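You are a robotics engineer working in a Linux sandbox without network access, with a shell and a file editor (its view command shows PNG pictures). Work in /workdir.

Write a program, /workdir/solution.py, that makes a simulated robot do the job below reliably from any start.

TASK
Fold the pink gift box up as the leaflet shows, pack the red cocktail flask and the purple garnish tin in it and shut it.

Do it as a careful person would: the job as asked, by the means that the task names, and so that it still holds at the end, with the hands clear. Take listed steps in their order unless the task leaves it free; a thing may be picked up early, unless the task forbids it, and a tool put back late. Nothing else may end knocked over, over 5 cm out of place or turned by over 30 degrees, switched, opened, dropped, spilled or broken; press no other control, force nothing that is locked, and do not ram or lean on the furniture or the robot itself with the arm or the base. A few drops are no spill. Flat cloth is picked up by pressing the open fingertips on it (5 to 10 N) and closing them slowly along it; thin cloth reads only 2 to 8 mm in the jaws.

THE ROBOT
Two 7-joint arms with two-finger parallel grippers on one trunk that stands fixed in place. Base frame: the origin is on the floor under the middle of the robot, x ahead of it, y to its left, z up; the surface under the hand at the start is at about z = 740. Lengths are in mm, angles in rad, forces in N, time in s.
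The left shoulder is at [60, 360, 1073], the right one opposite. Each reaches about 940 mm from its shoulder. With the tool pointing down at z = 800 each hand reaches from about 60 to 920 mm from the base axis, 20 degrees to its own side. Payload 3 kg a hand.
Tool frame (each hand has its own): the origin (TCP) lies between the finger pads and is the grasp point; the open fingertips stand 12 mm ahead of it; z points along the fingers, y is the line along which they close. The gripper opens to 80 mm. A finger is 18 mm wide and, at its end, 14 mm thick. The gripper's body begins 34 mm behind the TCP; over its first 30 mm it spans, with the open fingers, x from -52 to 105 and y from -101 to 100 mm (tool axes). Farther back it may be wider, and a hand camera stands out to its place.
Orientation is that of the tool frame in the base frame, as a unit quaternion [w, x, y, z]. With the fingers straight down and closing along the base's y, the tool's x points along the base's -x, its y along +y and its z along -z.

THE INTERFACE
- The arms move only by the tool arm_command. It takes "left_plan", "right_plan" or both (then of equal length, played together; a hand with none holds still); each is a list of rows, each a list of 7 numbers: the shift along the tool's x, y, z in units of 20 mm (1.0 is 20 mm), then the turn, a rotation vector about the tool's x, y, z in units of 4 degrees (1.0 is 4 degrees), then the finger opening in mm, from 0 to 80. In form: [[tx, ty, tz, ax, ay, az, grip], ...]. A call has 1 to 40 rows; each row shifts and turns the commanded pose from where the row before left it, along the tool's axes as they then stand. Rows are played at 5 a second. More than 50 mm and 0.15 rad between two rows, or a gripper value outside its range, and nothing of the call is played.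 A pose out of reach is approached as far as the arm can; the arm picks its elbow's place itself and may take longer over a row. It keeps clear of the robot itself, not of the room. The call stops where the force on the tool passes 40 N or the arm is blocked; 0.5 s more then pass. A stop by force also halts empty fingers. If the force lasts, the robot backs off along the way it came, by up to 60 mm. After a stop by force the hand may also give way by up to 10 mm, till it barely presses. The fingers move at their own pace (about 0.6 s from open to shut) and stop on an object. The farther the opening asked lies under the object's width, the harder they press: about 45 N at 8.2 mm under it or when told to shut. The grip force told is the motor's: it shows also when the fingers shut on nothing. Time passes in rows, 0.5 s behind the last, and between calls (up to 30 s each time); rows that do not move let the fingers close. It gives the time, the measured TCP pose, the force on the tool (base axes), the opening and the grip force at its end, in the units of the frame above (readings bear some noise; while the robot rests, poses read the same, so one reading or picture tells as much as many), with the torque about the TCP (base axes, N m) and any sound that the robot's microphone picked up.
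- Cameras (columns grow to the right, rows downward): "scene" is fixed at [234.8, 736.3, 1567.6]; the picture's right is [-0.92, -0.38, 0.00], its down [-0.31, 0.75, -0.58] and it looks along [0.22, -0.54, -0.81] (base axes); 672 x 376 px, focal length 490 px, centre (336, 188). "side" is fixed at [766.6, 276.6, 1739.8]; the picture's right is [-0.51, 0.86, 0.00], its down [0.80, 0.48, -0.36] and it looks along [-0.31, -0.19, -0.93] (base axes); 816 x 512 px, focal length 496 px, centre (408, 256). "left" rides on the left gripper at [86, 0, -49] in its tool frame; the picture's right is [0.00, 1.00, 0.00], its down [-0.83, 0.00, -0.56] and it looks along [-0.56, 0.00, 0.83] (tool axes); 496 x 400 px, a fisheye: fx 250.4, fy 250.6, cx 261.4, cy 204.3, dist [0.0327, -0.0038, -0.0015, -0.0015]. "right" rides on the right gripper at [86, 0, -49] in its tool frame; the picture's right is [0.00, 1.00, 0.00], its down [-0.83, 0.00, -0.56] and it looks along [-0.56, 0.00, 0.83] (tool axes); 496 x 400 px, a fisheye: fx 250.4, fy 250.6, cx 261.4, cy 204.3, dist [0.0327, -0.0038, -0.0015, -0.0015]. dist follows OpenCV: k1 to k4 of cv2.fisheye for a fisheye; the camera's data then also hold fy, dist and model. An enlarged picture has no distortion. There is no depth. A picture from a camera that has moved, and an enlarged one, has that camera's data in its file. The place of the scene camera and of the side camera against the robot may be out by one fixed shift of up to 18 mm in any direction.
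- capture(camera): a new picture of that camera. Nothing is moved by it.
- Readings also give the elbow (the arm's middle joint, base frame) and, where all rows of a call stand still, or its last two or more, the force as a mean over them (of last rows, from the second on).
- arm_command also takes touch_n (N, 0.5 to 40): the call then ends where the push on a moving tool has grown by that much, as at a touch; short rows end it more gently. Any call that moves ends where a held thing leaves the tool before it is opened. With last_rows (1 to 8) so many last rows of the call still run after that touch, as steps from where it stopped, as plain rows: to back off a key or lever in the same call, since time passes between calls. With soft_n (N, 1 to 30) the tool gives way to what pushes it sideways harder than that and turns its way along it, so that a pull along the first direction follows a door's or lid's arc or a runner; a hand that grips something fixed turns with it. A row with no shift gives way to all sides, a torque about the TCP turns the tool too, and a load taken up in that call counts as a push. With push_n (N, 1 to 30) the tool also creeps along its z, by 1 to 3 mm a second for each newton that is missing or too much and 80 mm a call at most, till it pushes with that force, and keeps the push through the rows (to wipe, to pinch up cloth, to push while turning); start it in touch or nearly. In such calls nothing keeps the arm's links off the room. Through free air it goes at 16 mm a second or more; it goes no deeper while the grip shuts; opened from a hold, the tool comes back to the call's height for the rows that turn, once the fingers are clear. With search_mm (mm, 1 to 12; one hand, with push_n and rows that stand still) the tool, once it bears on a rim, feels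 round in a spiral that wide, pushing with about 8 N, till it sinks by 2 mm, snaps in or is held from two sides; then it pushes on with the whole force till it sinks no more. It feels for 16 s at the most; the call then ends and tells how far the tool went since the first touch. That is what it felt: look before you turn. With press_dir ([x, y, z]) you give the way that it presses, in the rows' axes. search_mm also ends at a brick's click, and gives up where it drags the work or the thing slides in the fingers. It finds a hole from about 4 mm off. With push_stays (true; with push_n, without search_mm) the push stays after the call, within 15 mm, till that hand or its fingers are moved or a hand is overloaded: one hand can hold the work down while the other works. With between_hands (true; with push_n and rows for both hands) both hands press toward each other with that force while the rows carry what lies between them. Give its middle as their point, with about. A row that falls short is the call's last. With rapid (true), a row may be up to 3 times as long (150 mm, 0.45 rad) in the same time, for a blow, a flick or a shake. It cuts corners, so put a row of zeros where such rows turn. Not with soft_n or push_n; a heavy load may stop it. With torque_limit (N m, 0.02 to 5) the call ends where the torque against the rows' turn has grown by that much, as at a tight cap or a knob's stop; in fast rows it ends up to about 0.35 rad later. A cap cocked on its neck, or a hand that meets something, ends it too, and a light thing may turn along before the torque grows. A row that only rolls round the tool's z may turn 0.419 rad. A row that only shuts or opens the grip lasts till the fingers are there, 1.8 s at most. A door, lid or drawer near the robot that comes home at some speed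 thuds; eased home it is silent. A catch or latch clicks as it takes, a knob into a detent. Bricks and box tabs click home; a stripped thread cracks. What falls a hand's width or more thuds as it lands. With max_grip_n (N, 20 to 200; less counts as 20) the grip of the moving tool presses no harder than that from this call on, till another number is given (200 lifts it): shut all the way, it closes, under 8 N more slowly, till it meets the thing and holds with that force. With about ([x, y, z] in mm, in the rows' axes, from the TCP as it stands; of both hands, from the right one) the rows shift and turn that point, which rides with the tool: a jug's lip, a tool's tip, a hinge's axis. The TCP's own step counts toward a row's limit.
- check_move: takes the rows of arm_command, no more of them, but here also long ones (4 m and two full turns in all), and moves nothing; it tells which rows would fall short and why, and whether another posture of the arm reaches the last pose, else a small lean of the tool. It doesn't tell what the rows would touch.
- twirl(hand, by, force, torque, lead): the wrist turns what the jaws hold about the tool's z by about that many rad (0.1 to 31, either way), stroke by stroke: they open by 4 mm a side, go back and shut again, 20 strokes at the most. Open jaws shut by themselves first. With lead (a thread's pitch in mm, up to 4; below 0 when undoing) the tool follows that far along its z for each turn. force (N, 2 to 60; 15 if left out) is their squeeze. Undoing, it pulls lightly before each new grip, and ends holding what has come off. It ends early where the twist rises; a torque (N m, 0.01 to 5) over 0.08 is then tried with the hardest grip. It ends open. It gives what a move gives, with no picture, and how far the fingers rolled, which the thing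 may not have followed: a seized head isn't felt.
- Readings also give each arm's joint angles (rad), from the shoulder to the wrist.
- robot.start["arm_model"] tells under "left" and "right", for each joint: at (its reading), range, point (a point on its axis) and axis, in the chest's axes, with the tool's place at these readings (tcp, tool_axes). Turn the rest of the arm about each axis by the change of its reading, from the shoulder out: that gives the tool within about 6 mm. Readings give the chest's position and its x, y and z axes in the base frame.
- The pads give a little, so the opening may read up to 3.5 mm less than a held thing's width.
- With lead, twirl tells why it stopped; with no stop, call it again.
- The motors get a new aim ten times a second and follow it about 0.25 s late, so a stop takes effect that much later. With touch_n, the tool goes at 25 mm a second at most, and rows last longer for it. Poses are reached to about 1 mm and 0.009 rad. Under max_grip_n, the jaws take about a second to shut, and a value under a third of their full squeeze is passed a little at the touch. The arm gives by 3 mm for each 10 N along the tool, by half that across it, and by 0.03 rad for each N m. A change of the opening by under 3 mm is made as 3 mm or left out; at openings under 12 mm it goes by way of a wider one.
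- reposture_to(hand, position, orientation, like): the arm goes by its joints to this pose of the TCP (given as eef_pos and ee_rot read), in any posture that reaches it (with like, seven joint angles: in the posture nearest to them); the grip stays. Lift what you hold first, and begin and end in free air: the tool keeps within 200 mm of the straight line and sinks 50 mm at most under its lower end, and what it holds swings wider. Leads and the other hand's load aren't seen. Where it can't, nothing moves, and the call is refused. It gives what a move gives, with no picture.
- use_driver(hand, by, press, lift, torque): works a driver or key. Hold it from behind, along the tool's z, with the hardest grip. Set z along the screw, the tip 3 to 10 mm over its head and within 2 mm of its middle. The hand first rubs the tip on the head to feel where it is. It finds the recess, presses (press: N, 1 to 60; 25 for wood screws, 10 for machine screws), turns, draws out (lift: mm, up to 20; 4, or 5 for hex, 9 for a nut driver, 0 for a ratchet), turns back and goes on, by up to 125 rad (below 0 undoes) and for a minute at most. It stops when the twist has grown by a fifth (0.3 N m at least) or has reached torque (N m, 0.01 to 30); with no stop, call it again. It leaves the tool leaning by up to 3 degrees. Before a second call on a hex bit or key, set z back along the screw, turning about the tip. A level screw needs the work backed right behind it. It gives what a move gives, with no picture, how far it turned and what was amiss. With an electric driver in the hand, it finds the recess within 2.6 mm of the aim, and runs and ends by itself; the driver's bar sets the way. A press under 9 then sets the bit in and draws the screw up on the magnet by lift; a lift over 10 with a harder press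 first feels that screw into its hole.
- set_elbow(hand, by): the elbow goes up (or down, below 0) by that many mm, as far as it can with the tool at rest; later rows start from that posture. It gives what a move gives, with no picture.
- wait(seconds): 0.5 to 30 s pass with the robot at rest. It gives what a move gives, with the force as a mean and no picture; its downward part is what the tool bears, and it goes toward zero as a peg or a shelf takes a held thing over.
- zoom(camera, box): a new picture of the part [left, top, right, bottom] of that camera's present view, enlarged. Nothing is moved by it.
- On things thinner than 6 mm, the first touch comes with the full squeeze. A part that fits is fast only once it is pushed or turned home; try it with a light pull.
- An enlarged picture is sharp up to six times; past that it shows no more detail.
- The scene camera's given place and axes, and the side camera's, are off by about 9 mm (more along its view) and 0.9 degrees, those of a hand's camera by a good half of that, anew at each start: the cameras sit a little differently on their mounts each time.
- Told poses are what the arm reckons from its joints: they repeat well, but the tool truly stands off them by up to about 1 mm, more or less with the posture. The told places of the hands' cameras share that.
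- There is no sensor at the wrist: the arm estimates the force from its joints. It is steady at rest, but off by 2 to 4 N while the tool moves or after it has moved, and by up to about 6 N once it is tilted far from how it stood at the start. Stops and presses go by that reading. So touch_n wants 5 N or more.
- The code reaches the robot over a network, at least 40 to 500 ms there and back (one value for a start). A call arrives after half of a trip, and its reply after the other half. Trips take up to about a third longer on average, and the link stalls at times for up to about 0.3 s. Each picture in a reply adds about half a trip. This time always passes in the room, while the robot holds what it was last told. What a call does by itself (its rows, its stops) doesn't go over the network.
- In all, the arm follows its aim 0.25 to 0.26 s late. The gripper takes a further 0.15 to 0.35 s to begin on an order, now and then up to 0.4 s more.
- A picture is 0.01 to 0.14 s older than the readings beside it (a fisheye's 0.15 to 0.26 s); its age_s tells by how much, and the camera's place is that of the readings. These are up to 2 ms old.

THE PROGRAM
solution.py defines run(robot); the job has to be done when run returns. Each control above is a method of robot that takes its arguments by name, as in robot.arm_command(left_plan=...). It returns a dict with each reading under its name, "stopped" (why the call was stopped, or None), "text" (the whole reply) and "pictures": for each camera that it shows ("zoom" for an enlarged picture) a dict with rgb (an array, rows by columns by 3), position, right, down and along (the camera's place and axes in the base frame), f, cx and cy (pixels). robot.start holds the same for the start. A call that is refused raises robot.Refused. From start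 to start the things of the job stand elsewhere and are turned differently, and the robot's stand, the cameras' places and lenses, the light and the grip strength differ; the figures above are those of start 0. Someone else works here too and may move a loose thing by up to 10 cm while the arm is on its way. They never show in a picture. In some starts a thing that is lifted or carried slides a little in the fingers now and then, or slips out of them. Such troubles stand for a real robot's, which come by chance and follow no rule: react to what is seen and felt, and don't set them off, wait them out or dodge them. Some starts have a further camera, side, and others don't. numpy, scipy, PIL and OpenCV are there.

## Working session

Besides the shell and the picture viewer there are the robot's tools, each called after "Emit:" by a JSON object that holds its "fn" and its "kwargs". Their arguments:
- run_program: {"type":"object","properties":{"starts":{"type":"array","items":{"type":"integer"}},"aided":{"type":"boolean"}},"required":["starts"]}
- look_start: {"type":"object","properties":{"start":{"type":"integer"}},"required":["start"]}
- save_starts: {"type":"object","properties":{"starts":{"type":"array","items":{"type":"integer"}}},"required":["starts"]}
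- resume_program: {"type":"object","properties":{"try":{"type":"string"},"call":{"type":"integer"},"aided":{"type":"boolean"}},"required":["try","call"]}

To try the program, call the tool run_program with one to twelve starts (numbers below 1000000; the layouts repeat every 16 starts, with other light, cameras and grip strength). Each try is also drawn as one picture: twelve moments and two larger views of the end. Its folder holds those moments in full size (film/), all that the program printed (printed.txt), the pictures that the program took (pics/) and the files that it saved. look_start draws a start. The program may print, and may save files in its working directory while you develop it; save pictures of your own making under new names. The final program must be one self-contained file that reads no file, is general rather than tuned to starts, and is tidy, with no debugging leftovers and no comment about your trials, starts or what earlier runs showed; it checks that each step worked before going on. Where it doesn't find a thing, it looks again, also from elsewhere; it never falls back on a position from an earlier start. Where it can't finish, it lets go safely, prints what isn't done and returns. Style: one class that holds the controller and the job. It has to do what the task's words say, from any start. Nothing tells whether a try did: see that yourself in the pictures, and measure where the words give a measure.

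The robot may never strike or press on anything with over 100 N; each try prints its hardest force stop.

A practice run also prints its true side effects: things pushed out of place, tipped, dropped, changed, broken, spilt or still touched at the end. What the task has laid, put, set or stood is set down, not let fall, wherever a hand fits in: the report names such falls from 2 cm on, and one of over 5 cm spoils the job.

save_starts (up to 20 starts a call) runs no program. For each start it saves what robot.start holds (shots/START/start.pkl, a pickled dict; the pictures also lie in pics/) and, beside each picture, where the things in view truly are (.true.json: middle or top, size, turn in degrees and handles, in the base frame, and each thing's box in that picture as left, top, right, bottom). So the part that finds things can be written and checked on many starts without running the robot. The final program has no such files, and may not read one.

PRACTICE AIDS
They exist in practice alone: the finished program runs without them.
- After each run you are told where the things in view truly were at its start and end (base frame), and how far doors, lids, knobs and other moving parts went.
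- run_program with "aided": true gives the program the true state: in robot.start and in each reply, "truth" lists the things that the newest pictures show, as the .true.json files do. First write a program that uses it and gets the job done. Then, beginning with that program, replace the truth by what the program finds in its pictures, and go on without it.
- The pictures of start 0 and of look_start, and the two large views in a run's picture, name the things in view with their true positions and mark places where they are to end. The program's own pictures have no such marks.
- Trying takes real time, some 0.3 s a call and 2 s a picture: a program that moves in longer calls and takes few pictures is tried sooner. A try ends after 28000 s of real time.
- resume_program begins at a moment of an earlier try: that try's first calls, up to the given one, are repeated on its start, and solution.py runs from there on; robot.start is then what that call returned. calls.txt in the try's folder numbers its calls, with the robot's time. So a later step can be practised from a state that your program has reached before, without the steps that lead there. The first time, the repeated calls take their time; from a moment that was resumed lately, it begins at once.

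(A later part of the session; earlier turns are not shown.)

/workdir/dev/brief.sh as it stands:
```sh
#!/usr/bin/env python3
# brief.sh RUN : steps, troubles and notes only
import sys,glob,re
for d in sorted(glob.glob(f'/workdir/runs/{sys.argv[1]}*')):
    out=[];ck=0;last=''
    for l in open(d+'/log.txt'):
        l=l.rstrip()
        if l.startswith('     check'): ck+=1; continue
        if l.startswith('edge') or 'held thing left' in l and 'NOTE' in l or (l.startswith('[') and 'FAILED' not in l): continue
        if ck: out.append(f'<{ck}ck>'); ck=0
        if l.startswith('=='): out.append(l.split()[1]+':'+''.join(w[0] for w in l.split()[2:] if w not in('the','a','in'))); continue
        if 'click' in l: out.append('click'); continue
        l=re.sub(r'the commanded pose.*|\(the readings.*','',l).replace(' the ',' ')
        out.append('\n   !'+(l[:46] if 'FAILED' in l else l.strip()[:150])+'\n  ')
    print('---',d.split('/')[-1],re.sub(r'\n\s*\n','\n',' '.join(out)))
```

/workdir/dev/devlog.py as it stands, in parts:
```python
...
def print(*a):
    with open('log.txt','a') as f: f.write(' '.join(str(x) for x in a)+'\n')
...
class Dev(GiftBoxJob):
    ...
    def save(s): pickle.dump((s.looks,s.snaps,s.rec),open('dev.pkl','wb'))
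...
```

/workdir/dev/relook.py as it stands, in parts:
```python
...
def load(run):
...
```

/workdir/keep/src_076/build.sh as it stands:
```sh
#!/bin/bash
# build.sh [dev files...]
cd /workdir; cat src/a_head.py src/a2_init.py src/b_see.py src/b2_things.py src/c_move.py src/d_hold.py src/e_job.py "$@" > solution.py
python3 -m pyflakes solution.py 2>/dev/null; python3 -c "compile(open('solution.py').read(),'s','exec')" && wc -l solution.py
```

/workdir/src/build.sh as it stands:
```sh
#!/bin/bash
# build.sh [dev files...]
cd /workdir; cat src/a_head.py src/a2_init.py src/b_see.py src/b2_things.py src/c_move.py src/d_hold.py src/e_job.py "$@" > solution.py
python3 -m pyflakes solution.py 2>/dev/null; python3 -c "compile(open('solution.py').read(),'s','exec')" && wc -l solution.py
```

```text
truly, parts that move: pink gift box front wall turns from 90 (shut) to 0 (open) degrees: -0 at the start, -2.2 to 90.5 on the way, 89.5 at the end; pink gift box wall top turns from 90 (shut) to 0 (open) degrees: -0 at the start, -0.5 to 97.8 on the way, 90.9 at the end; pink gift box left front ear turns from 90 (shut) to 0 (open) degrees: -0 at the start, -0 to 140.6 on the way, 89.6 at the end; pink gift box inner wall turns from 90 (shut) to 0 (open) degrees: -0 at the start, -0.3 to 106.9 on the way, 88.4 at the end; pink gift box left side turns from 90 (shut) to 0 (open) degrees: -0 at the start, -0 to 133.1 on the way, 89.3 at the end; pink gift box right front ear turns from 90 (shut) to 0 (open) degrees: -0 at the start, -0 to 141 on the way, 89.6 at the end; pink gift box right side turns from 90 (shut) to 0 (open) degrees: -0 at the start, -0 to 127.2 on the way, 90.2 at the end; pink gift box left lid wing turns from 90 (shut) to 0 (open) degrees: 0 at the start, 0 to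 154.5 on the way, 92.2 at the end
The box is folded, packed and shut.

start 119: the program ran to its end; ended at 1114 s after 619 calls; force stops 0; side effects: none; picture: runs/076_start119/film.png
truly, at the start (base frame, mm): pink gift box middle [638.0, 234.0, 741.0], turned 161.0 degrees; red cocktail flask middle [784.0, -68.0, 749.0], turned -30.0 degrees; pink gift box inside top [638.0, 232.0, 743.0], turned 161.0 degrees; purple garnish tin middle [594.0, -173.0, 748.0], turned -81.0 degrees; pink gift box lid flap middle [540.0, -60.0, 741.0], turned to 0.0 degrees (shut 90.0, open 0.0); pink gift box right side middle [540.0, 266.0, 741.0], turned to -0.0 degrees (shut 90.0, open 0.0); pink gift box right back ear middle [506.0, 164.0, 741.0], turned to 0.0 degrees (shut 90.0, open 0.0); pink gift box lid middle [571.0, 33.0, 741.0], turned to -0.0 degrees (shut 90.0, open 0.0); pink gift box left lid wing middle [657.0, 1.0, 741.0], turned to 0.0 degrees (shut 90.0, open 0.0); pink gift box right front ear middle [575.0, 368.0, 741.0], turned to -0.0 degrees (shut 90.0, open 0.0); pink gift box right lid wing middle [482.0, 59.0, 741.0], turned to 0.0 degrees (shut 90.0, open 0.0); pink gift box back wall middle [604.0, 131.0, 741.0], turned to -0.0 degrees (shut 90.0, open 0.0); pink gift box front wall middle [673.0, 336.0, 741.0], turned to -0.0 degrees (shut 90.0, open 0.0); pink gift box wall top middle [682.0, 365.0, 741.0], turned to -0.0 degrees (shut 90.0, open 0.0); pink gift box inner wall middle [691.0, 393.0, 741.0], turned to -0.0 degrees (shut 90.0, open 0.0); pink gift box left back ear middle [702.0, 99.0, 741.0], turned to 0.0 degrees (shut 90.0, open 0.0)
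truly, at the end (base frame, mm): pink gift box middle [600.0, 172.0, 741.0], turned 178.0 degrees; red cocktail flask middle [596.0, 194.0, 752.0], turned -92.0 degrees; pink gift box inside top [600.0, 171.0, 743.0], turned 178.0 degrees; purple garnish tin middle [596.0, 133.0, 751.0], turned -173.0 degrees; pink gift box wall top middle [603.0, 251.0, 795.0], turned to 88.7 degrees (shut 90.0, open 0.0); pink gift box right front ear middle [556.0, 252.0, 768.0], turned to 89.6 degrees (shut 90.0, open 0.0); pink gift box right back ear middle [551.0, 95.0, 768.0], turned to 89.5 degrees (shut 90.0, open 0.0); pink gift box front wall middle [603.0, 254.0, 768.0], turned to 89.5 degrees (shut 90.0, open 0.0); pink gift box lid flap middle [603.0, 243.0, 776.0], turned to 88.8 degrees (shut 90.0, open 0.0); pink gift box inner wall middle [603.0, 247.0, 768.0], turned to 90.5 degrees (shut 90.0, open 0.0); pink gift box back wall middle [598.0, 90.0, 768.0], turned to 88.0 degrees (shut 90.0, open 0.0); pink gift box left front ear middle [650.0, 249.0, 768.0], turned to 89.6 degrees (shut 90.0, open 0.0); pink gift box right lid wing middle [528.0, 172.0, 776.0], turned to 88.6 degrees (shut 90.0, open 0.0); pink gift box left back ear middle [645.0, 92.0, 768.0], turned to 89.5 degrees (shut 90.0, open 0.0); pink gift box right side middle [524.0, 175.0, 768.0], turned to 89.7 degrees (shut 90.0, open 0.0); pink gift box lid middle [600.0, 166.0, 796.0], turned to 90.8 degrees (shut 90.0, open 0.0)
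truly, parts that move: pink gift box lid flap turns from 90 (shut) to 0 (open) degrees: 0 at the start, 0 to 116.1 on the way, 88.8 at the end; pink gift box right side turns from 90 (shut) to 0 (open) degrees: -0 at the start, -0 to 126.8 on the way, 89.7 at the end; pink gift box right back ear turns from 90 (shut) to 0 (open) degrees: 0 at the start, 0 to 141.9 on the way, 89.5 at the end; pink gift box lid turns from 90 (shut) to 0 (open) degrees: -0 at the start, -1.6 to 90.8 on the way, 90.8 at the end; pink gift box left lid wing turns from 90 (shut) to 0 (open) degrees: 0 at the start, 0 to 156 on the way, 93.2 at the end; pink gift box right front ear turns from 90 (shut) to 0 (open) degrees: -0 at the start, -0 to 137.7 on the way, 89.6 at the end; pink gift box right lid wing turns from 90 (shut) to 0 (open) degrees: 0 at the start, -1 to 152.3 on the way, 88.6 at the end; pink gift box back wall turns from 90 (shut) to 0 (open) degrees: -0 at the start, -2.2 to 90.5 on the way, 88 at the end
raise the near side: not done yet
The box is folded, packed and shut.
```

```bash
cd /workdir
python3 - <<'E'
from PIL import Image
import glob
ims=[]
for r in ('074_start100','076_start110','076_start112'):
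    f=sorted(glob.glob(f'/workdir/runs/{r}/film/*.png'))
    p=sorted(glob.glob(f'/workdir/runs/{r}/pics/*.png'))
    print(r,[x.split('/')[-1] for x in p[-12:]])
    row=[Image.open(x).convert('RGB').resize((310,250)) for x in p[-10:-5]]
    ims.append(row)
W=Image.new('RGB',(310*5,250*3))
for i,row in enumerate(ims):
    for j,im in enumerate(row): W.paste(im,(310*j,250*i))
W.save('/tmp/packed.png')
E
```

```text
074_start100 ['542_right.png', '544_left.png', '548_right.png', '551_right.png', '557_left.png', '565_right.png', '570_right.png', '573_left.png', '578_right.png', '579_right.png', '588_left.png', '602_right.png']
076_start110 ['493_right.png', '495_left.png', '499_right.png', '502_right.png', '508_left.png', '516_right.png', '521_right.png', '524_left.png', '529_right.png', '530_right.png', '539_left.png', '554_right.png']
076_start112 ['572_right.png', '574_left.png', '578_right.png', '581_right.png', '587_left.png', '595_right.png', '605_right.png', '609_left.png', '614_right.png', '615_right.png', '626_left.png', '641_right.png']
```

View /tmp/packed.png

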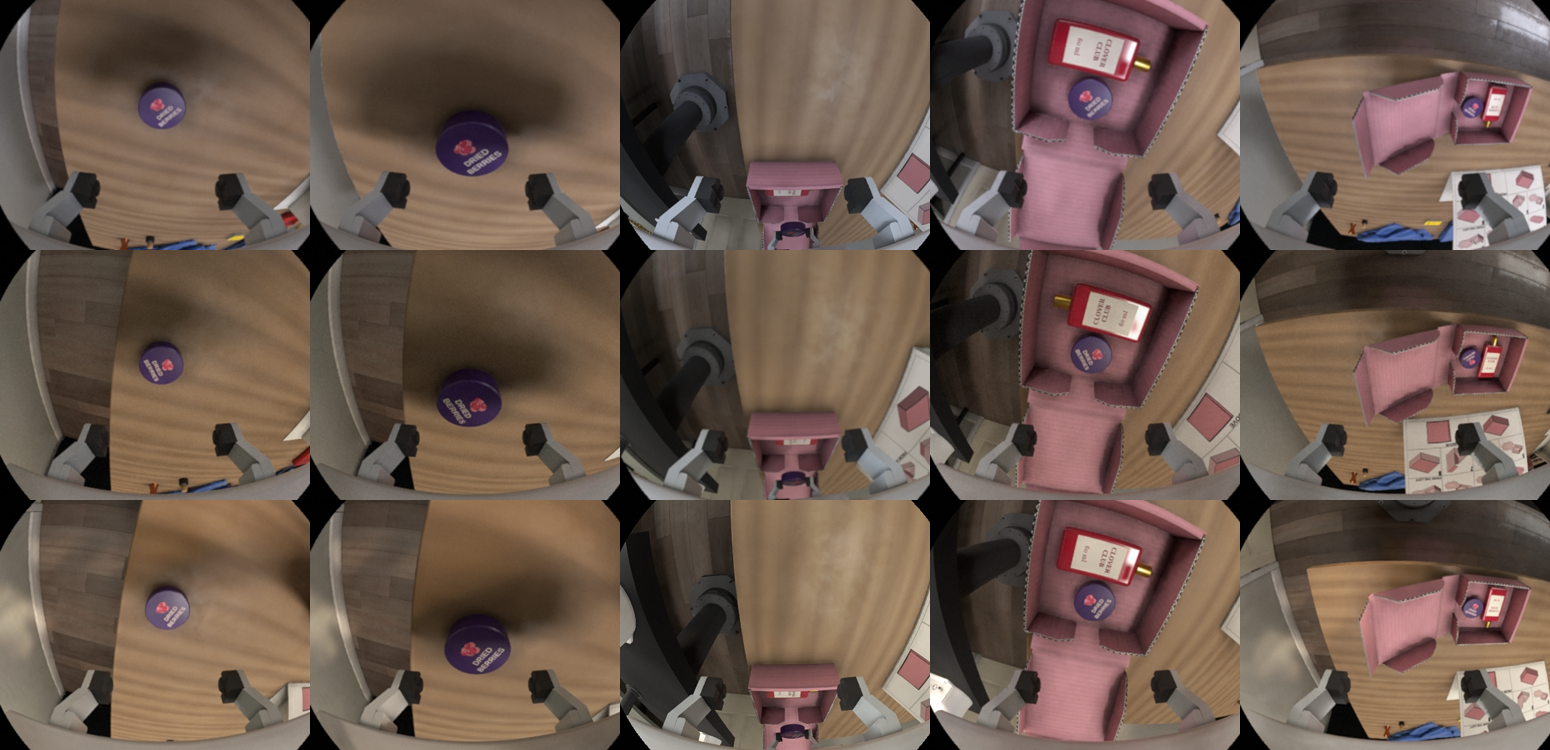

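```bash
cd /workdir && echo "UPTO=1" > /tmp/upto.py; src/build.sh dev/devlog.py /tmp/upto.py; grep -n "def routes" -A62 src/c_move.py
```

```text
1847 solution.py
98:    def routes(self, hand, goal, opening, lowest=130.0):
99-        """Ways to a pose over the top of the box: straight, then by the hand's own side."""
100-        top = max(TABLE + lowest, self.outline(self.state)[:, 2].max() + 60)
101-        own = self.axes[:, 0] * (1 if hand == 'left' else -1)
102-
103-        def raised(pose, extra=0.0):
104-            return np.array([*pose[0][:2], max(pose[0][2], top + extra)]), pose[1]
105-
106-        def aside(pose):
107-            return pose[0] + own * max(0, 200 - own @ (pose[0] - self.at(0, 0, 0))), pose[1]
108-
109-        def across(start, end):
110-            first, last = self.heading(hand, start[1]), self.heading(hand, end[1])
111-            halfway = [((start[0] + end[0]) / 2, upright((first + last) / 2))] if abs(first - last) > 100 else []
112-            return [(*pose, opening) for pose in halfway + [end]]
113-        for extra in (0, 80):
114-            start, end = raised(self.aim[hand], extra), raised(goal, extra)
115-            yield [start, *across(start, end), goal]
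116-            yield [start, aside(start), *across(aside(start), aside(end)), end, goal]
117-
118-    def straighten(self, hand):
119-        """Bring an elbow, which wanders as the arm moves, to where it keeps the arm clear of the other one."""
120-        for _ in range(7):
121-            joints, place = np.array(self.reading[hand + '_joint angles']), self.pose(hand)[0]
122-            twist = joints[2] - self.elbows[hand]
123-            free = place[2] > TABLE + 90 and np.linalg.norm(place - self.pose(OTHER[hand])[0]) > 200
124-            if abs(twist) < 0.15 or not free:
125-                return
126-            like = joints + np.clip(twist, -0.5, 0.5) * np.array([np.cos(joints[1]), 0, -1, 0, 0, 0, 0])
127-            if np.linalg.norm(place - PARK[hand]) < 20 and abs(twist) > 0.6:
128-                like = self.home.get(hand, like)
129-            with suppress(RuntimeError):
130-                self.call('reposture_to', hand=hand, position=place.tolist(),
131-                          orientation=list(self.reading[hand + '_ee_rot']), like=like.tolist())
132-            self.aim[hand] = self.pose(hand)
133-
134-    @contextmanager
135-    def elbow_at(self, hand, angle):
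136-        """Keep an elbow farther in or out than usual for a while."""
137-        self.elbows[hand] = angle
138-        try:
139-            yield
140-        finally:
141-            self.elbows[hand] = ELBOW_OUT[hand]
142-        self.straighten(hand)
143-
144-    @contextmanager
145-    def elbow_low(self, hand):
146-        """Keep an elbow out and down for a while, which turns the wrist's motor away from the other arm."""
147-        with self.elbow_at(hand, 0.8):
148-            self.straighten(hand)
149-            self.call('set_elbow', hand=hand, by=LOW_ELBOW - self.reading[hand + '_elbow'][2])
150-            self.aim[hand], self.elbows[hand] = self.pose(hand), self.reading[hand + '_joint angles'][2]
151-            yield
152-
153-    def travel(self, hand, goal, opening=80.0, **options):
154-        """Go to a pose in free air by the first route that is open; a twisted arm goes by its place of rest."""
155-        twisted = abs(self.reading[hand + '_joint angles'][2]) > max(1.1, self.elbows[hand] + 0.5)
156-        if twisted and self.width(hand) < self.opening[hand] + 5 and goal[0] is not PARK[hand]:
157-            with suppress(RuntimeError):
158-                self.park(hand)
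159-        self.straighten(hand)
160-        for way in self.routes(hand, goal, opening, **options):
```

Emit:
{"fn": "run_program", "kwargs": {"starts": [111,112], "aided": true}}

```text
start 111: the program ran to its end; ended at 299 s after 202 calls; force stops 0; side effects: none; picture: runs/077_start111/film.png
truly, at the start (base frame, mm): pink gift box middle [686.0, 156.0, 741.0], turned 11.0 degrees; red cocktail flask middle [829.0, -237.0, 749.0], turned 148.0 degrees; pink gift box inside top [686.0, 158.0, 743.0], turned 11.0 degrees; purple garnish tin middle [604.0, -243.0, 748.0], turned -164.0 degrees; pink gift box left side middle [585.0, 136.0, 741.0], turned to -0.0 degrees (shut 90.0, open 0.0); pink gift box left back ear middle [564.0, 241.0, 741.0], turned to 0.0 degrees (shut 90.0, open 0.0); pink gift box back wall middle [665.0, 262.0, 741.0], turned to -0.0 degrees (shut 90.0, open 0.0); pink gift box left front ear middle [607.0, 30.0, 741.0], turned to -0.0 degrees (shut 90.0, open 0.0); pink gift box front wall middle [708.0, 50.0, 741.0], turned to -0.0 degrees (shut 90.0, open 0.0); pink gift box right side middle [788.0, 177.0, 741.0], turned to -0.0 degrees (shut 90.0, open 0.0); pink gift box right back ear middle [766.0, 282.0, 741.0], turned to 0.0 degrees (shut 90.0, open 0.0); pink gift box left lid wing middle [553.0, 348.0, 741.0], turned to 0.0 degrees (shut 90.0, open 0.0); pink gift box lid middle [644.0, 363.0, 741.0], turned to 0.0 degrees (shut 90.0, open 0.0); pink gift box wall top middle [714.0, 21.0, 741.0], turned to -0.0 degrees (shut 90.0, open 0.0); pink gift box inner wall middle [720.0, -8.0, 741.0], turned to -0.0 degrees (shut 90.0, open 0.0); pink gift box right front ear middle [809.0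, 71.0, 741.0], turned to -0.0 degrees (shut 90.0, open 0.0)
truly, at the end (base frame, mm): pink gift box middle [601.0, 163.0, 742.0], turned -180.0 degrees; red cocktail flask middle [792.0, -238.0, 749.0], turned 148.0 degrees; pink gift box inside top [601.0, 161.0, 743.0], turned -180.0 degrees; purple garnish tin middle [604.0, -243.0, 748.0], turned -164.0 degrees; pink gift box right lid wing middle [510.0, -53.0, 742.0], turned to 0.1 degrees (shut 90.0, open 0.0); red oak chip tin middle [595.0, 620.0, 763.0], turned -90.0 degrees; pink gift box lid flap middle [603.0, -147.0, 741.0], turned to 0.0 degrees (shut 90.0, open 0.0); pink gift box lid middle [602.0, -49.0, 741.0], turned to 0.1 degrees (shut 90.0, open 0.0); pink gift box right back ear middle [520.0, 55.0, 768.0], turned to -0.0 degrees (shut 90.0, open 0.0); pink gift box right front ear middle [519.0, 270.0, 767.0], turned to -0.1 degrees (shut 90.0, open 0.0); pink gift box inner wall middle [600.0, 330.0, 742.0], turned to 0.0 degrees (shut 90.0, open 0.0); oak smoker top middle [592.0, 713.0, 759.0], turned -90.0 degrees; pink gift box wall top middle [600.0, 301.0, 742.0], turned to 0.0 degrees (shut 90.0, open 0.0); blue almond dish middle [700.0, 615.0, 754.0], turned -90.0 degrees; pink gift box front wall middle [600.0, 271.0, 742.0], turned to 0.5 degrees (shut 90.0, open 0.0); pink gift box back wall middle [602.0, 54.0, 742.0], turned to -0.1 degrees (shut 90.0, open 0.0)
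truly, parts that move: pink gift box left side turns from 90 (shut) to 0 (open) degrees: -0 at the start, -0 to 126.7 on the way, 69.3 at the end; pink gift box left back ear turns from 90 (shut) to 0 (open) degrees: 0 at the start, 0 to 0 on the way, 0 at the end; pink gift box back wall turns from 90 (shut) to 0 (open) degrees: -0 at the start, -1.5 to 0.1 on the way, -0.1 at the end; pink gift box left front ear turns from 90 (shut) to 0 (open) degrees: -0 at the start, -0 to -0 on the way, 0 at the end; pink gift box front wall turns from 90 (shut) to 0 (open) degrees: -0 at the start, -0 to 0.5 on the way, 0.5 at the end; pink gift box right side turns from 90 (shut) to 0 (open) degrees: -0 at the start, -0 to 133.8 on the way, 78.4 at the end; pink gift box right back ear turns from 90 (shut) to 0 (open) degrees: 0 at the start, 0 to 0 on the way, -0 at the end; pink gift box left lid wing turns from 90 (shut) to 0 (open) degrees: 0 at the start, 0 to 0 on the way, 0 at the end

start 112: the program ran to its end; ended at 354 s after 199 calls; force stops 0; side effects: none; picture: runs/077_start112/film.png
truly, at the start (base frame, mm): pink gift box middle [458.0, 306.0, 741.0], turned -176.0 degrees; red cocktail flask middle [666.0, -131.0, 749.0], turned -35.0 degrees; pink gift box inside top [458.0, 304.0, 743.0], turned -176.0 degrees; purple garnish tin middle [408.0, -93.0, 748.0], turned 162.0 degrees; pink gift box lid flap middle [481.0, -3.0, 741.0], turned to 0.0 degrees (shut 90.0, open 0.0); pink gift box left front ear middle [553.0, 421.0, 741.0], turned to -0.0 degrees (shut 90.0, open 0.0); pink gift box front wall middle [450.0, 414.0, 741.0], turned to -0.0 degrees (shut 90.0, open 0.0); pink gift box wall top middle [448.0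, 444.0, 741.0], turned to -0.0 degrees (shut 90.0, open 0.0); pink gift box left side middle [561.0, 314.0, 741.0], turned to -0.0 degrees (shut 90.0, open 0.0); pink gift box inner wall middle [446.0, 473.0, 741.0], turned to -0.0 degrees (shut 90.0, open 0.0); pink gift box lid middle [474.0, 95.0, 741.0], turned to 0.0 degrees (shut 90.0, open 0.0); pink gift box left lid wing middle [567.0, 99.0, 741.0], turned to 0.0 degrees (shut 90.0, open 0.0); pink gift box right front ear middle [348.0, 406.0, 741.0], turned to -0.0 degrees (shut 90.0, open 0.0); leaflet middle [780.0, 341.0, 873.0], turned -88.0 degrees; pink gift box right side middle [355.0, 298.0, 741.0], turned to -0.0 degrees (shut 90.0, open 0.0); pink gift box right lid wing middle [382.0, 85.0, 741.0], turned to 0.0 degrees (shut 90.0, open 0.0)
truly, at the end (base frame, mm): pink gift box middle [441.0, 151.0, 741.0], turned -179.0 degrees; red cocktail flask middle [666.0, -131.0, 749.0], turned -35.0 degrees; pink gift box inside top [441.0, 150.0, 743.0], turned -179.0 degrees; purple garnish tin middle [580.0, -221.0, 748.0], turned 163.0 degrees; pink gift box lid flap middle [445.0, -158.0, 741.0], turned to 0.0 degrees (shut 90.0, open 0.0); pink gift box lid middle [443.0, -60.0, 742.0], turned to -0.0 degrees (shut 90.0, open 0.0); pink gift box right lid wing middle [351.0, -64.0, 742.0], turned to 0.0 degrees (shut 90.0, open 0.0); pink gift box left lid wing middle [536.0, -62.0, 742.0], turned to 0.1 degrees (shut 90.0, open 0.0); pink gift box inner wall middle [439.0, 319.0, 742.0], turned to -0.0 degrees (shut 90.0, open 0.0); pink gift box right back ear middle [358.0, 43.0, 767.0], turned to 0.0 degrees (shut 90.0, open 0.0); pink gift box left back ear middle [524.0, 45.0, 767.0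], turned to -0.1 degrees (shut 90.0, open 0.0); pink gift box wall top middle [439.0, 289.0, 742.0], turned to -0.0 degrees (shut 90.0, open 0.0); pink gift box back wall middle [442.0, 43.0, 742.0], turned to 0.0 degrees (shut 90.0, open 0.0); pink gift box left front ear middle [521.0, 260.0, 767.0], turned to 0.0 degrees (shut 90.0, open 0.0); pink gift box right front ear middle [356.0, 258.0, 767.0], turned to 0.0 degrees (shut 90.0, open 0.0); pink gift box front wall middle [439.0, 260.0, 742.0], turned to 0.0 degrees (shut 90.0, open 0.0)
truly, parts that move: pink gift box lid flap turns from 90 (shut) to 0 (open) degrees: 0 at the start, 0 to 0 on the way, 0 at the end; pink gift box left front ear turns from 90 (shut) to 0 (open) degrees: -0 at the start, -0 to -0 on the way, 0 at the end; pink gift box front wall turns from 90 (shut) to 0 (open) degrees: -0 at the start, -0 to 0.1 on the way, 0 at the end; pink gift box wall top turns from 90 (shut) to 0 (open) degrees: -0 at the start, -0 to -0 on the way, -0 at the end; pink gift box left side turns from 90 (shut) to 0 (open) degrees: -0 at the start, -0 to 132.9 on the way, 78.4 at the end; pink gift box inner wall turns from 90 (shut) to 0 (open) degrees: -0 at the start, -0 to -0 on the way, -0 at the end; pink gift box lid turns from 90 (shut) to 0 (open) degrees: 0 at the start, -0.2 to 0 on the way, -0 at the end; pink gift box left lid wing turns from 90 (shut) to 0 (open) degrees: 0 at the start, 0 to 0.1 on the way, 0.1 at the end
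```

```bash
cd /workdir && src/build.sh && cmp solution.py keep/solution_076.py && echo "clean restored"; python3 dev/brief.sh 077 | cut -c1-200; python3 dev/trace.py 077_start111 20 52 -b -c | cut -c1-230; grep "edge\|raise_near" runs/077_start111/log.txt | cut -c1-160; sed -n 26,48p runs/076_start111/calls.txt | tr '\n' ';'
```

```text
1761 solution.py
clean restored
--- 077_start111 #0:st #20:mr #59:rns #84:rfs #126:ssu #171:tbr 
   !The box is folded, packed and shut.
   !END 298.8 T(601,163,90)
  
--- 077_start112 #0:st #20:mr #67:rns <1ck> #94:rfs 
   !NOTE #102 travel/approach: right hand out of reach, approached as far as arm can: row 6 (row 6: arm would meet other arm; short by 4.0 mm and 0.017 ra
   !raise far side: a pose is out of reach
   #149:ssu 
   !The box is folded, packed and shut.
   !END 354.1 T(441,151,91)
  
#22 27 park/travel l[382.8 161.4 288.7] F[-2 -1  0] g80.0 r[-63.8  60.3 137.3] F[0 1 0] g80.0 c254 motor-motor T(686,156,282) 
#24 31 park/travel l[382.5 161.4 288.3] F[-2  0  0] g80.0 r[-271.4  307.3  287.1] F[-1  1  0] g80.0 c393 elbow-strap T(686,156,281) 
#28 33 free_spots/overviews l[287.2 191.9 287.3] F[-1 -1  0] g80.0 r[-271.   306.8  288.6] F[-2  1  0] g80.0 c325 strap-motor  
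#34 37 pick/travel l[287.3 191.4 286.9] F[-2 -1  1] g80.0 r[-404.5  -69.4  103.3] F[0 0 2] g76.0 c452 motor-elbow T(686,156,282) 
#37 39 set_aside/pick l[287.2 191.5 286.9] F[-2  0  0] g80.0 r[-404.8  -68.1   32.5] F[-1  1  0] g76.0 c459 motor-elbow  
#41 42 pick/travel l[287.2 191.7 286.9] F[-1  0 -1] g80.0 r[-431.3  -22.5  103.4] F[-1  0  0] g76.0 c455 strap-elbow  
#44 44 set_aside/pick l[287.3 191.6 286.9] F[ 0 -1  1] g80.0 r[-431.3  -23.7   33.2] F[0 1 1] g76.0 c458 motor-elbow  
#46 46 set_aside/pick l[287.2 191.7 286.9] F[ 0 -1  1] g80.0 r[-430.9  -23.7    3.3] F[0 1 1] g76.0 c460 motor-elbow  
#47 48 pick/grip l[287.2 191.7 286.9] F[ 0 -1  1] g80.0 r[-430.9  -23.6    3.4] F[0 1 1] g51.8 c460 motor-elbow  
#48 49 set_aside/pick l[287.  191.6 286.9] F[ 0 -1  1] g80.0 r[-431.1  -23.1   17.4] F[ 0  1 -2] g51.8 c459 motor-elbow  
#50 52 lay_down/haul l[287.1 191.6 286.9] F[0 0 0] g80.0 r[-398.7  -33.3   17.6] F[-1  0 -2] g51.8 c448 motor-elbow  
#51 53 lay_down/put l[287.1 191.6 286.9] F[1 0 0] g80.0 r[-398.7  -33.3   17.7] F[-1  0 -1] g51.8 c448 motor-elbow  
#52 54 lay_down/put l[287.1 191.6 286.9] F[1 0 0] g80.0 r[-399.1  -33.2    6.6] F[-1  0  0] g51.8 c449 motor-elbow  
edge 510.0 -425.0 station [601. 161.] pose [685.6 157.6 281.7] [-0.8  1.5  0.2] mount [-4.   2.4  3.1  0.  -0.1 -0.3  2.8 -3.8  4.4  0.1  0.4 -0.5]
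[81] #73 raise_near_side l n178 0.99 (685,157,282) e[-0.8  1.2  0.2] 
[106] #84 raise_near_side l n159 0.99 (686,157,281) e[-1.1  1.   0.1] s-47/46
26 30.9 s check_move;27 34.7 s arm_command;28 34.8 s capture;29 36.2 s arm_command;30 37.6 s arm_command;31 39.6 s arm_command;32 41.8 s arm_command;33 43.2 s arm_command;34 43.4 s check_move;35 46.8 s arm_command;36 46.9 s capture;37 47.2 s check_move;38 51.2 s arm_command;39 53.4 s arm_command;40 56.5 s arm_command;41 57.3 s arm_command;42 58.4 s arm_command;43 59.6 s arm_command;44 61.2 s arm_command;45 61.3 s check_move;46 64.9 s arm_command;47 65.1 s check_move;48 68.5 s arm_command;
```

```bash
cd /workdir && cat > dev/holds.py <<'E'
# holds.py: the holder's force after each press and its peak while the other hand prises
import sys,pickle,glob,numpy as np
np.set_printoptions(precision=0,suppress=True,linewidth=220)
out=[]
for d in sorted(glob.glob('/workdir/runs/0[67]*')):
    try: rec=pickle.load(open(d+'/dev.pkl','rb'))[2]
    except Exception: continue
    for i,x in enumerate(rec[:-12]):
        if x['who'].endswith('/press') and not rec[i+1]['who'].endswith('/press') and 'seat' not in x['who']:
            h=x['hands'][0]; n=0
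            while rec[i-n]['who'].endswith('/press'): n+=1
            F=[np.linalg.norm(y['r'][h+'_ft_force']) for y in rec[i:i+12] if 'prise' in y['who'] or y is x]
            out.append((x['who'].split('/')[-2],max(F),F[0],n-2,d[-11:],[round(rec[i-k]['r'][h+'_ft_force'][2]) for k in range(n)][::-1]))
for w in sorted({o[0] for o in out}):
    O=sorted(o for o in out if o[0]==w); print(w,len(O),'after press',np.percentile([o[2] for o in O],[0,25,50,75,100]),'peak',np.percentile([o[1] for o in O],[0,25,50,75,95,100]))
    for o in O[-4:]: print('   ',f'{o[1]:.0f} {o[2]:.0f}',*o[3:])
E
python3 dev/holds.py; python3 dev/trace.py 077_start111 59 84 -b | cut -c1-200; python3 dev/trace.py 077_start112 94 104 -b -c | cut -c1-220
```

```text
crease_flap 8 after press [21. 25. 26. 28. 29.] peak [22. 25. 27. 28. 29. 30.]
    27 27 2 062_start64 [0, 4, 18, 26]
    28 27 2 062_start66 [1, 4, 18, 27]
    29 29 2 062_start70 [0, 2, 14, 29]
    30 29 2 062_start65 [1, 4, 17, 29]
crease_wing 16 after press [23. 25. 27. 27. 31.] peak [24. 26. 27. 29. 31. 33.]
    30 28 2 062_start70 [-1, 3, 16, 27]
    30 27 2 062_start68 [0, 4, 14, 27]
    31 29 2 062_start69 [3, 2, 17, 29]
    33 31 2 062_start67 [2, 2, 11, 31]
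hold_lid 90 after press [22. 25. 26. 28. 32.] peak [23. 26. 27. 28. 31. 33.]
    32 31 2 068_start32 [2, 6, 18, 30]
    32 32 2 067_start32 [2, 4, 18, 31]
    32 30 2 073_start93 [3, 5, 18, 30]
    33 29 2 067_start33 [0, 3, 16, 29]
raise_far_side 46 after press [21. 24. 25. 26. 28.] peak [23. 25. 26. 28. 29. 31.]
    29 28 2 075_start86 [2, 4, 14, 28]
    29 25 2 070_start92 [1, 4, 15, 25]
    30 28 2 067_start44 [1, 1, 14, 28]
    31 28 2 068_start32 [2, 1, 13, 28]
raise_near_side 52 after press [19. 24. 25. 26. 33.] peak [19. 25. 25. 26. 30. 34.]
    29 29 2 062_start67 [2, 2, 10, 29]
    30 30 2 073_start32 [1, 3, 20, 29]
    30 30 2 068_start32 [1, 2, 20, 29]
    34 33 2 067_start32 [2, 5, 20, 32]
#59 62 park/travel l[383.1 161.2 287.3] F[-1  0  0] g80.0 r[-398.6  -32.9  101.7] F[ 0  0 -1] g75.8 T(686,156,282) 
#61 65 park/travel l[383.  161.3 287.3] F[-1 -1 -1] g80.0 r[-270.8  306.3  289.5] F[-1  1  0] g79.8 T(686,156,281) 
#64 69 approach/travel l[382.9 161.5 287.5] F[-1  1  1] g80.0 r[-37.3 -25.8  78.9] F[0 0 1] g79.8 T(686,156,282) 
#66 71 raise_near_side/press l[382.9 162.  287.5] F[-2  1  1] g80.0 r[-38.3 -24.2  12.4] F[0 0 1] g79.8  
#67 72 raise_near_side/press l[382.9 162.1 287.5] F[-2  1  1] g80.0 r[-38.  -24.8   8.5] F[0 0 4] g79.8  
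#68 74 raise_near_side/press l[382.9 162.3 287.6] F[-2  1  1] g80.0 r[-38.1 -24.8   8.3] F[ 0 -2 12] g79.8 d[ 0.4 -1.4  6.7]  
#69 76 raise_near_side/press l[382.8 162.3 287.6] F[-2  1  1] g80.0 r[-38.  -24.8   8.2] F[ 1 -4 21] g79.8 d[ 1.2 -3.1 13.6]  
#70 78 raise_near_side/press l[382.9 162.4 287.6] F[-2  1  1] g80.0 r[-38.1 -24.8   8.1] F[ 2 -5 25] g79.8 d[ 1.3 -3.6 15.8]  
#72 81 look/travel l[209.9  20.6 141.2] F[-1 -1  0] g80.0 r[-38.2 -24.6   8.1] F[ 2 -3 26] g79.5 d[ 1.3 -3.5 15.8] T(686,156,281) 
#75 86 prise/travel l[ 29.5 145.4   7.3] F[-1 -1 -2] g60.0 r[-38.  -25.4   8.1] F[ 2 -3 26] g79.5 d[ 1.2 -3.5 15.8]  
#76 88 fold/prise l[ 29.7 144.7   0.7] F[ 1 -1  4] g60.0 d[-0.8 -0.5  2.6] r[-38.  -25.3   8.1] F[ 2 -3 26] g79.5 d[ 1.2 -3.4 15.8]  
#77 91 fold/prise l[ 30.1 138.    1.6] F[-1  9  2] g60.0 d[-0.5  3.2  0.5] r[-38.4 -25.7   8.4] F[ 1 -4 26] g79.5 d[ 0.8 -3.7 16.1] T(687,156,281) 
#78 93 fold/prise l[ 29.  119.9  34.9] F[ 2 12  8] g59.5 d[-1.   3.4  2. ] r[-38.6 -26.1   8.4] F[ 1 -5 25] g79.5 d[ 0.6 -4.1 16.1] s-48 
#79 95 raise_near_side/fold l[28.6 91.9 44.6] F[-1  4  2] g60.0 d[-1.4 -0.3  1.8] r[-38.6 -26.1   8.4] F[ 1 -4 25] g79.5 d[ 0.6 -4.1 16.1] s-82 
#80 100 fold/dwell l[28.6 91.9 44.6] F[-1  4  2] g60.0 d[-1.4 -0.3  1.8] r[-38.6 -26.1   8.4] F[ 1 -4 26] g79.5 d[ 0.6 -4.1 16.1]  
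#81 102 raise_near_side/fold l[ 29.4 137.9 103.9] F[-1  1  0] g60.0 r[-38.6 -26.1   8.4] F[ 1 -3 26] g79.5 d[ 0.6 -4.1 16.1] s-46 
#83 106 look/travel l[208.5  18.8 140.3] F[ 0 -2  1] g80.0 r[-38.6 -26.    8.4] F[ 1 -3 26] g79.5 d[ 0.6 -4.  16.1]  
#95 152 release/rise l[ 38.6 -24.2  98.7] F[-1  0 -3] g80.0 r[-200.6   21.8  139.4] F[0 0 1] g80.0 c158 cam-hand T(459,307,95) s+46 
#96 154 travel/straighten l[ 38.1 -24.5  98.9] F[-1  0 -2] g80.0 r[-200.6   21.8  139.6] F[0 0 1] g80.0 c158 cam-hand  
#98 159 park/travel l[194.2  -7.6 288.4] F[ 1  1 -1] g80.0 r[-200.6   21.9  139.5] F[1 1 0] g80.0 c218 motor-l6  
#100 161 travel/straighten l[193.9  -7.8 288.3] F[ 1  0 -1] g80.0 r[-200.7   21.8  139.5] F[0 2 1] g80.0 c219 motor-l6  
#102 163 approach/travel l[194.   -7.5 288.3] F[0 0 0] g80.0 r[-58.2 130.7 120.6] F[ 2  2 -2] g35.9 d[-3.1 -2.8 43.2] c25 upper-l6  
#103 165 travel/straighten l[193.9  -7.8 288.4] F[1 0 0] g80.0 r[-58.5 130.4 121. ] F[ 1  1 -1] g35.9 c25 upper-l6  
```

```bash
cd /workdir && cmp solution.py keep/solution_076.py && echo clean
```

```text
clean
```

Emit:
{"fn": "run_program", "kwargs": {"starts": [120,121,122,123,124,125,126,127,128,129,130,131], "aided": false}}

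```text
start 120: the program ran to its end; ended at 1097 s after 639 calls; force stops 0; side effects: none; picture: runs/078_start120/film.png
truly, at the start (base frame, mm): pink gift box middle [571.0, 160.0, 741.0], turned -150.0 degrees; red cocktail flask middle [535.0, -191.0, 749.0], turned -138.0 degrees; pink gift box inside top [572.0, 158.0, 743.0], turned -150.0 degrees; purple garnish tin middle [853.0, -189.0, 748.0], turned 52.0 degrees; pink gift box right front ear middle [428.0, 201.0, 741.0], turned to -0.0 degrees (shut 90.0, open 0.0); pink gift box front wall middle [516.0, 253.0, 741.0], turned to -0.0 degrees (shut 90.0, open 0.0); pink gift box wall top middle [501.0, 279.0, 741.0], turned to -0.0 degrees (shut 90.0, open 0.0); pink gift box inner wall middle [486.0, 305.0, 741.0], turned to -0.0 degrees (shut 90.0, open 0.0); pink gift box right side middle [482.0, 108.0, 741.0], turned to -0.0 degrees (shut 90.0, open 0.0); pink gift box right lid wing middle [599.0, -72.0, 741.0], turned to 0.0 degrees (shut 90.0, open 0.0); pink gift box left front ear middle [606.0, 305.0, 741.0], turned to -0.0 degrees (shut 90.0, open 0.0); pink gift box left side middle [660.0, 212.0, 741.0], turned to -0.0 degrees (shut 90.0, open 0.0); pink gift box right back ear middle [536.0, 15.0, 741.0], turned to 0.0 degrees (shut 90.0, open 0.0); pink gift box back wall middle [625.0, 66.0, 741.0], turned to -0.0 degrees (shut 90.0, open 0.0); pink gift box lid flap middle [727.0, -107.0, 741.0], turned to 0.0 degrees (shut 90.0, open 0.0); pink gift box lid middle [677.0, -22.0, 741.0], turned to 0.0 degrees (shut 90.0, open 0.0)
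truly, at the end (base frame, mm): pink gift box middle [497.0, 182.0, 741.0], turned -176.0 degrees; red cocktail flask middle [493.0, 201.0, 752.0], turned -87.0 degrees; pink gift box inside top [497.0, 180.0, 743.0], turned -176.0 degrees; purple garnish tin middle [500.0, 141.0, 751.0], turned -35.0 degrees; pink gift box wall top middle [492.0, 260.0, 795.0], turned to 90.2 degrees (shut 90.0, open 0.0); pink gift box front wall middle [492.0, 263.0, 768.0], turned to 89.5 degrees (shut 90.0, open 0.0); pink gift box right front ear middle [445.0, 257.0, 768.0], turned to 89.6 degrees (shut 90.0, open 0.0); pink gift box lid flap middle [492.0, 252.0, 774.0], turned to 87.9 degrees (shut 90.0, open 0.0); pink gift box inner wall middle [492.0, 256.0, 768.0], turned to 89.1 degrees (shut 90.0, open 0.0); pink gift box left front ear middle [539.0, 263.0, 768.0], turned to 89.6 degrees (shut 90.0, open 0.0); pink gift box right back ear middle [455.0, 100.0, 768.0], turned to 89.5 degrees (shut 90.0, open 0.0); pink gift box back wall middle [502.0, 99.0, 768.0], turned to 87.6 degrees (shut 90.0, open 0.0); pink gift box left back ear middle [549.0, 107.0, 768.0], turned to 89.4 degrees (shut 90.0, open 0.0); pink gift box lid middle [497.0, 175.0, 795.0], turned to 91.8 degrees (shut 90.0, open 0.0); blue almond dish middle [600.0, 765.0, 754.0], turned -90.0 degrees; pink gift box right lid wing middle [425.0, 174.0, 775.0], turned to 89.4 degrees (shut 90.0, open 0.0)
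truly, parts that move: pink gift box right front ear turns from 90 (shut) to 0 (open) degrees: -0 at the start, -0 to 140.3 on the way, 89.6 at the end; pink gift box front wall turns from 90 (shut) to 0 (open) degrees: -0 at the start, -2 to 90.6 on the way, 89.5 at the end; pink gift box wall top turns from 90 (shut) to 0 (open) degrees: -0 at the start, -0.5 to 97.9 on the way, 90.2 at the end; pink gift box inner wall turns from 90 (shut) to 0 (open) degrees: -0 at the start, -0.4 to 111 on the way, 89.1 at the end; pink gift box right side turns from 90 (shut) to 0 (open) degrees: -0 at the start, -0 to 126.9 on the way, 90.1 at the end; pink gift box right lid wing turns from 90 (shut) to 0 (open) degrees: 0 at the start, -0.1 to 153.6 on the way, 89.4 at the end; pink gift box left front ear turns from 90 (shut) to 0 (open) degrees: -0 at the start, -0.1 to 141.5 on the way, 89.6 at the end; pink gift box left side turns from 90 (shut) to 0 (open) degrees: -0 at the start, -0 to 133 on the way, 89.2 at the end
The box is folded, packed and shut.

start 121: the program ran to its end; ended at 916 s after 513 calls; force stops 0; side effects: none; picture: runs/078_start121/film.png
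truly, at the start (base frame, mm): pink gift box middle [596.0, 134.0, 741.0], turned 168.0 degrees; red cocktail flask middle [683.0, -238.0, 749.0], turned 111.0 degrees; pink gift box inside top [596.0, 132.0, 743.0], turned 168.0 degrees; purple garnish tin middle [574.0, -295.0, 748.0], turned -170.0 degrees; pink gift box right side middle [495.0, 156.0, 741.0], turned to -0.0 degrees (shut 90.0, open 0.0); pink gift box right front ear middle [518.0, 261.0, 741.0], turned to -0.0 degrees (shut 90.0, open 0.0); pink gift box front wall middle [619.0, 240.0, 741.0], turned to -0.0 degrees (shut 90.0, open 0.0); pink gift box wall top middle [625.0, 269.0, 741.0], turned to -0.0 degrees (shut 90.0, open 0.0); pink gift box right back ear middle [472.0, 51.0, 741.0], turned to 0.0 degrees (shut 90.0, open 0.0); pink gift box inner wall middle [632.0, 298.0, 741.0], turned to -0.0 degrees (shut 90.0, open 0.0); pink gift box back wall middle [573.0, 28.0, 741.0], turned to -0.0 degrees (shut 90.0, open 0.0); pink gift box left side middle [697.0, 112.0, 741.0], turned to -0.0 degrees (shut 90.0, open 0.0); pink gift box left front ear middle [719.0, 217.0, 741.0], turned to -0.0 degrees (shut 90.0, open 0.0); pink gift box lid flap middle [530.0, -168.0, 741.0], turned to 0.0 degrees (shut 90.0, open 0.0); pink gift box left back ear middle [674.0, 7.0, 741.0], turned to 0.0 degrees (shut 90.0, open 0.0); pink gift box right lid wing middle [460.0, -56.0, 741.0], turned to 0.0 degrees (shut 90.0, open 0.0)
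truly, at the end (base frame, mm): pink gift box middle [562.0, 201.0, 741.0], turned -177.0 degrees; red cocktail flask middle [558.0, 221.0, 752.0], turned 93.0 degrees; purple garnish tin middle [564.0, 161.0, 751.0], turned 102.0 degrees; red oak chip tin middle [545.0, 670.0, 763.0], turned -90.0 degrees; pink gift box wall top middle [557.0, 279.0, 795.0], turned to 88.8 degrees (shut 90.0, open 0.0); pink gift box right front ear middle [510.0, 276.0, 768.0], turned to 89.6 degrees (shut 90.0, open 0.0); pink gift box front wall middle [557.0, 283.0, 768.0], turned to 89.5 degrees (shut 90.0, open 0.0); pink gift box inner wall middle [557.0, 276.0, 768.0], turned to 90.5 degrees (shut 90.0, open 0.0); pink gift box lid flap middle [557.0, 271.0, 772.0], turned to 87.2 degrees (shut 90.0, open 0.0); pink gift box left front ear middle [604.0, 282.0, 768.0], turned to 89.6 degrees (shut 90.0, open 0.0); blue almond dish middle [650.0, 665.0, 754.0], turned -90.0 degrees; pink gift box right back ear middle [519.0, 120.0, 768.0], turned to 89.5 degrees (shut 90.0, open 0.0); pink gift box lid middle [562.0, 194.0, 794.0], turned to 92.5 degrees (shut 90.0, open 0.0); pink gift box right lid wing middle [490.0, 193.0, 774.0], turned to 91.0 degrees (shut 90.0, open 0.0); pink gift box right side middle [485.0, 196.0, 768.0], turned to 89.8 degrees (shut 90.0, open 0.0); pink gift box back wall middle [567.0, 118.0, 768.0], turned to 87.6 degrees (shut 90.0, open 0.0)
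truly, parts that move: pink gift box right side turns from 90 (shut) to 0 (open) degrees: -0 at the start, -0 to 126.9 on the way, 89.8 at the end; pink gift box right front ear turns from 90 (shut) to 0 (open) degrees: -0 at the start, -0 to 134.4 on the way, 89.6 at the end; pink gift box front wall turns from 90 (shut) to 0 (open) degrees: -0 at the start, -1.3 to 90.5 on the way, 89.5 at the end; pink gift box wall top turns from 90 (shut) to 0 (open) degrees: -0 at the start, -0.3 to 97.7 on the way, 88.8 at the end; pink gift box right back ear turns from 90 (shut) to 0 (open) degrees: 0 at the start, 0 to 137.8 on the way, 89.5 at the end; pink gift box inner wall turns from 90 (shut) to 0 (open) degrees: -0 at the start, -0.2 to 107.4 on the way, 90.5 at the end; pink gift box back wall turns from 90 (shut) to 0 (open) degrees: -0 at the start, -2.2 to 90.5 on the way, 87.6 at the end; pink gift box left side turns from 90 (shut) to 0 (open) degrees: -0 at the start, -0 to 131.8 on the way, 89.3 at the end
The box is folded, packed and shut.

start 122: the program ran to its end; ended at 1028 s after 539 calls; force stops 0; side effects: none; picture: runs/078_start122/film.png
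truly, at the start (base frame, mm): pink gift box middle [651.0, 149.0, 741.0], turned -165.0 degrees; red cocktail flask middle [637.0, -246.0, 749.0], turned -106.0 degrees; pink gift box inside top [651.0, 147.0, 743.0], turned -165.0 degrees; purple garnish tin middle [806.0, -267.0, 748.0], turned 112.0 degrees; pink gift box right front ear middle [524.0, 226.0, 741.0], turned to -0.0 degrees (shut 90.0, open 0.0); pink gift box right side middle [551.0, 122.0, 741.0], turned to -0.0 degrees (shut 90.0, open 0.0); pink gift box front wall middle [623.0, 253.0, 741.0], turned to -0.0 degrees (shut 90.0, open 0.0); pink gift box wall top middle [615.0, 282.0, 741.0], turned to -0.0 degrees (shut 90.0, open 0.0); pink gift box inner wall middle [607.0, 311.0, 741.0], turned to -0.0 degrees (shut 90.0, open 0.0); pink gift box right back ear middle [579.0, 18.0, 741.0], turned to 0.0 degrees (shut 90.0, open 0.0); pink gift box left front ear middle [723.0, 279.0, 741.0], turned to -0.0 degrees (shut 90.0, open 0.0); pink gift box left side middle [751.0, 176.0, 741.0], turned to -0.0 degrees (shut 90.0, open 0.0); pink gift box back wall middle [679.0, 44.0, 741.0], turned to -0.0 degrees (shut 90.0, open 0.0); pink gift box right lid wing middle [617.0, -82.0, 741.0], turned to 0.0 degrees (shut 90.0, open 0.0); pink gift box left back ear middle [778.0, 72.0, 741.0], turned to 0.0 degrees (shut 90.0, open 0.0); pink gift box lid flap middle [731.0, -150.0, 741.0], turned to 0.0 degrees (shut 90.0, open 0.0)
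truly, at the end (base frame, mm): pink gift box middle [560.0, 194.0, 741.0], turned -177.0 degrees; red cocktail flask middle [557.0, 214.0, 752.0], turned -88.0 degrees; pink gift box inside top [560.0, 193.0, 743.0], turned -177.0 degrees; purple garnish tin middle [562.0, 157.0, 751.0], turned 24.0 degrees; pink gift box wall top middle [556.0, 273.0, 795.0], turned to 89.9 degrees (shut 90.0, open 0.0); pink gift box right front ear middle [509.0, 270.0, 768.0], turned to 89.6 degrees (shut 90.0, open 0.0); red oak chip tin middle [545.0, 720.0, 763.0], turned -90.0 degrees; pink gift box front wall middle [556.0, 276.0, 768.0], turned to 89.5 degrees (shut 90.0, open 0.0); pink gift box lid flap middle [557.0, 265.0, 775.0], turned to 88.7 degrees (shut 90.0, open 0.0); pink gift box inner wall middle [556.0, 269.0, 768.0], turned to 89.4 degrees (shut 90.0, open 0.0); pink gift box left front ear middle [604.0, 275.0, 768.0], turned to 89.6 degrees (shut 90.0, open 0.0); pink gift box right back ear middle [517.0, 114.0, 768.0], turned to 89.5 degrees (shut 90.0, open 0.0); blue almond dish middle [650.0, 715.0, 754.0], turned -90.0 degrees; pink gift box back wall middle [565.0, 112.0, 768.0], turned to 88.1 degrees (shut 90.0, open 0.0); pink gift box right lid wing middle [489.0, 188.0, 775.0], turned to 92.0 degrees (shut 90.0, open 0.0); pink gift box lid middle [561.0, 188.0, 796.0], turned to 91.1 degrees (shut 90.0, open 0.0)
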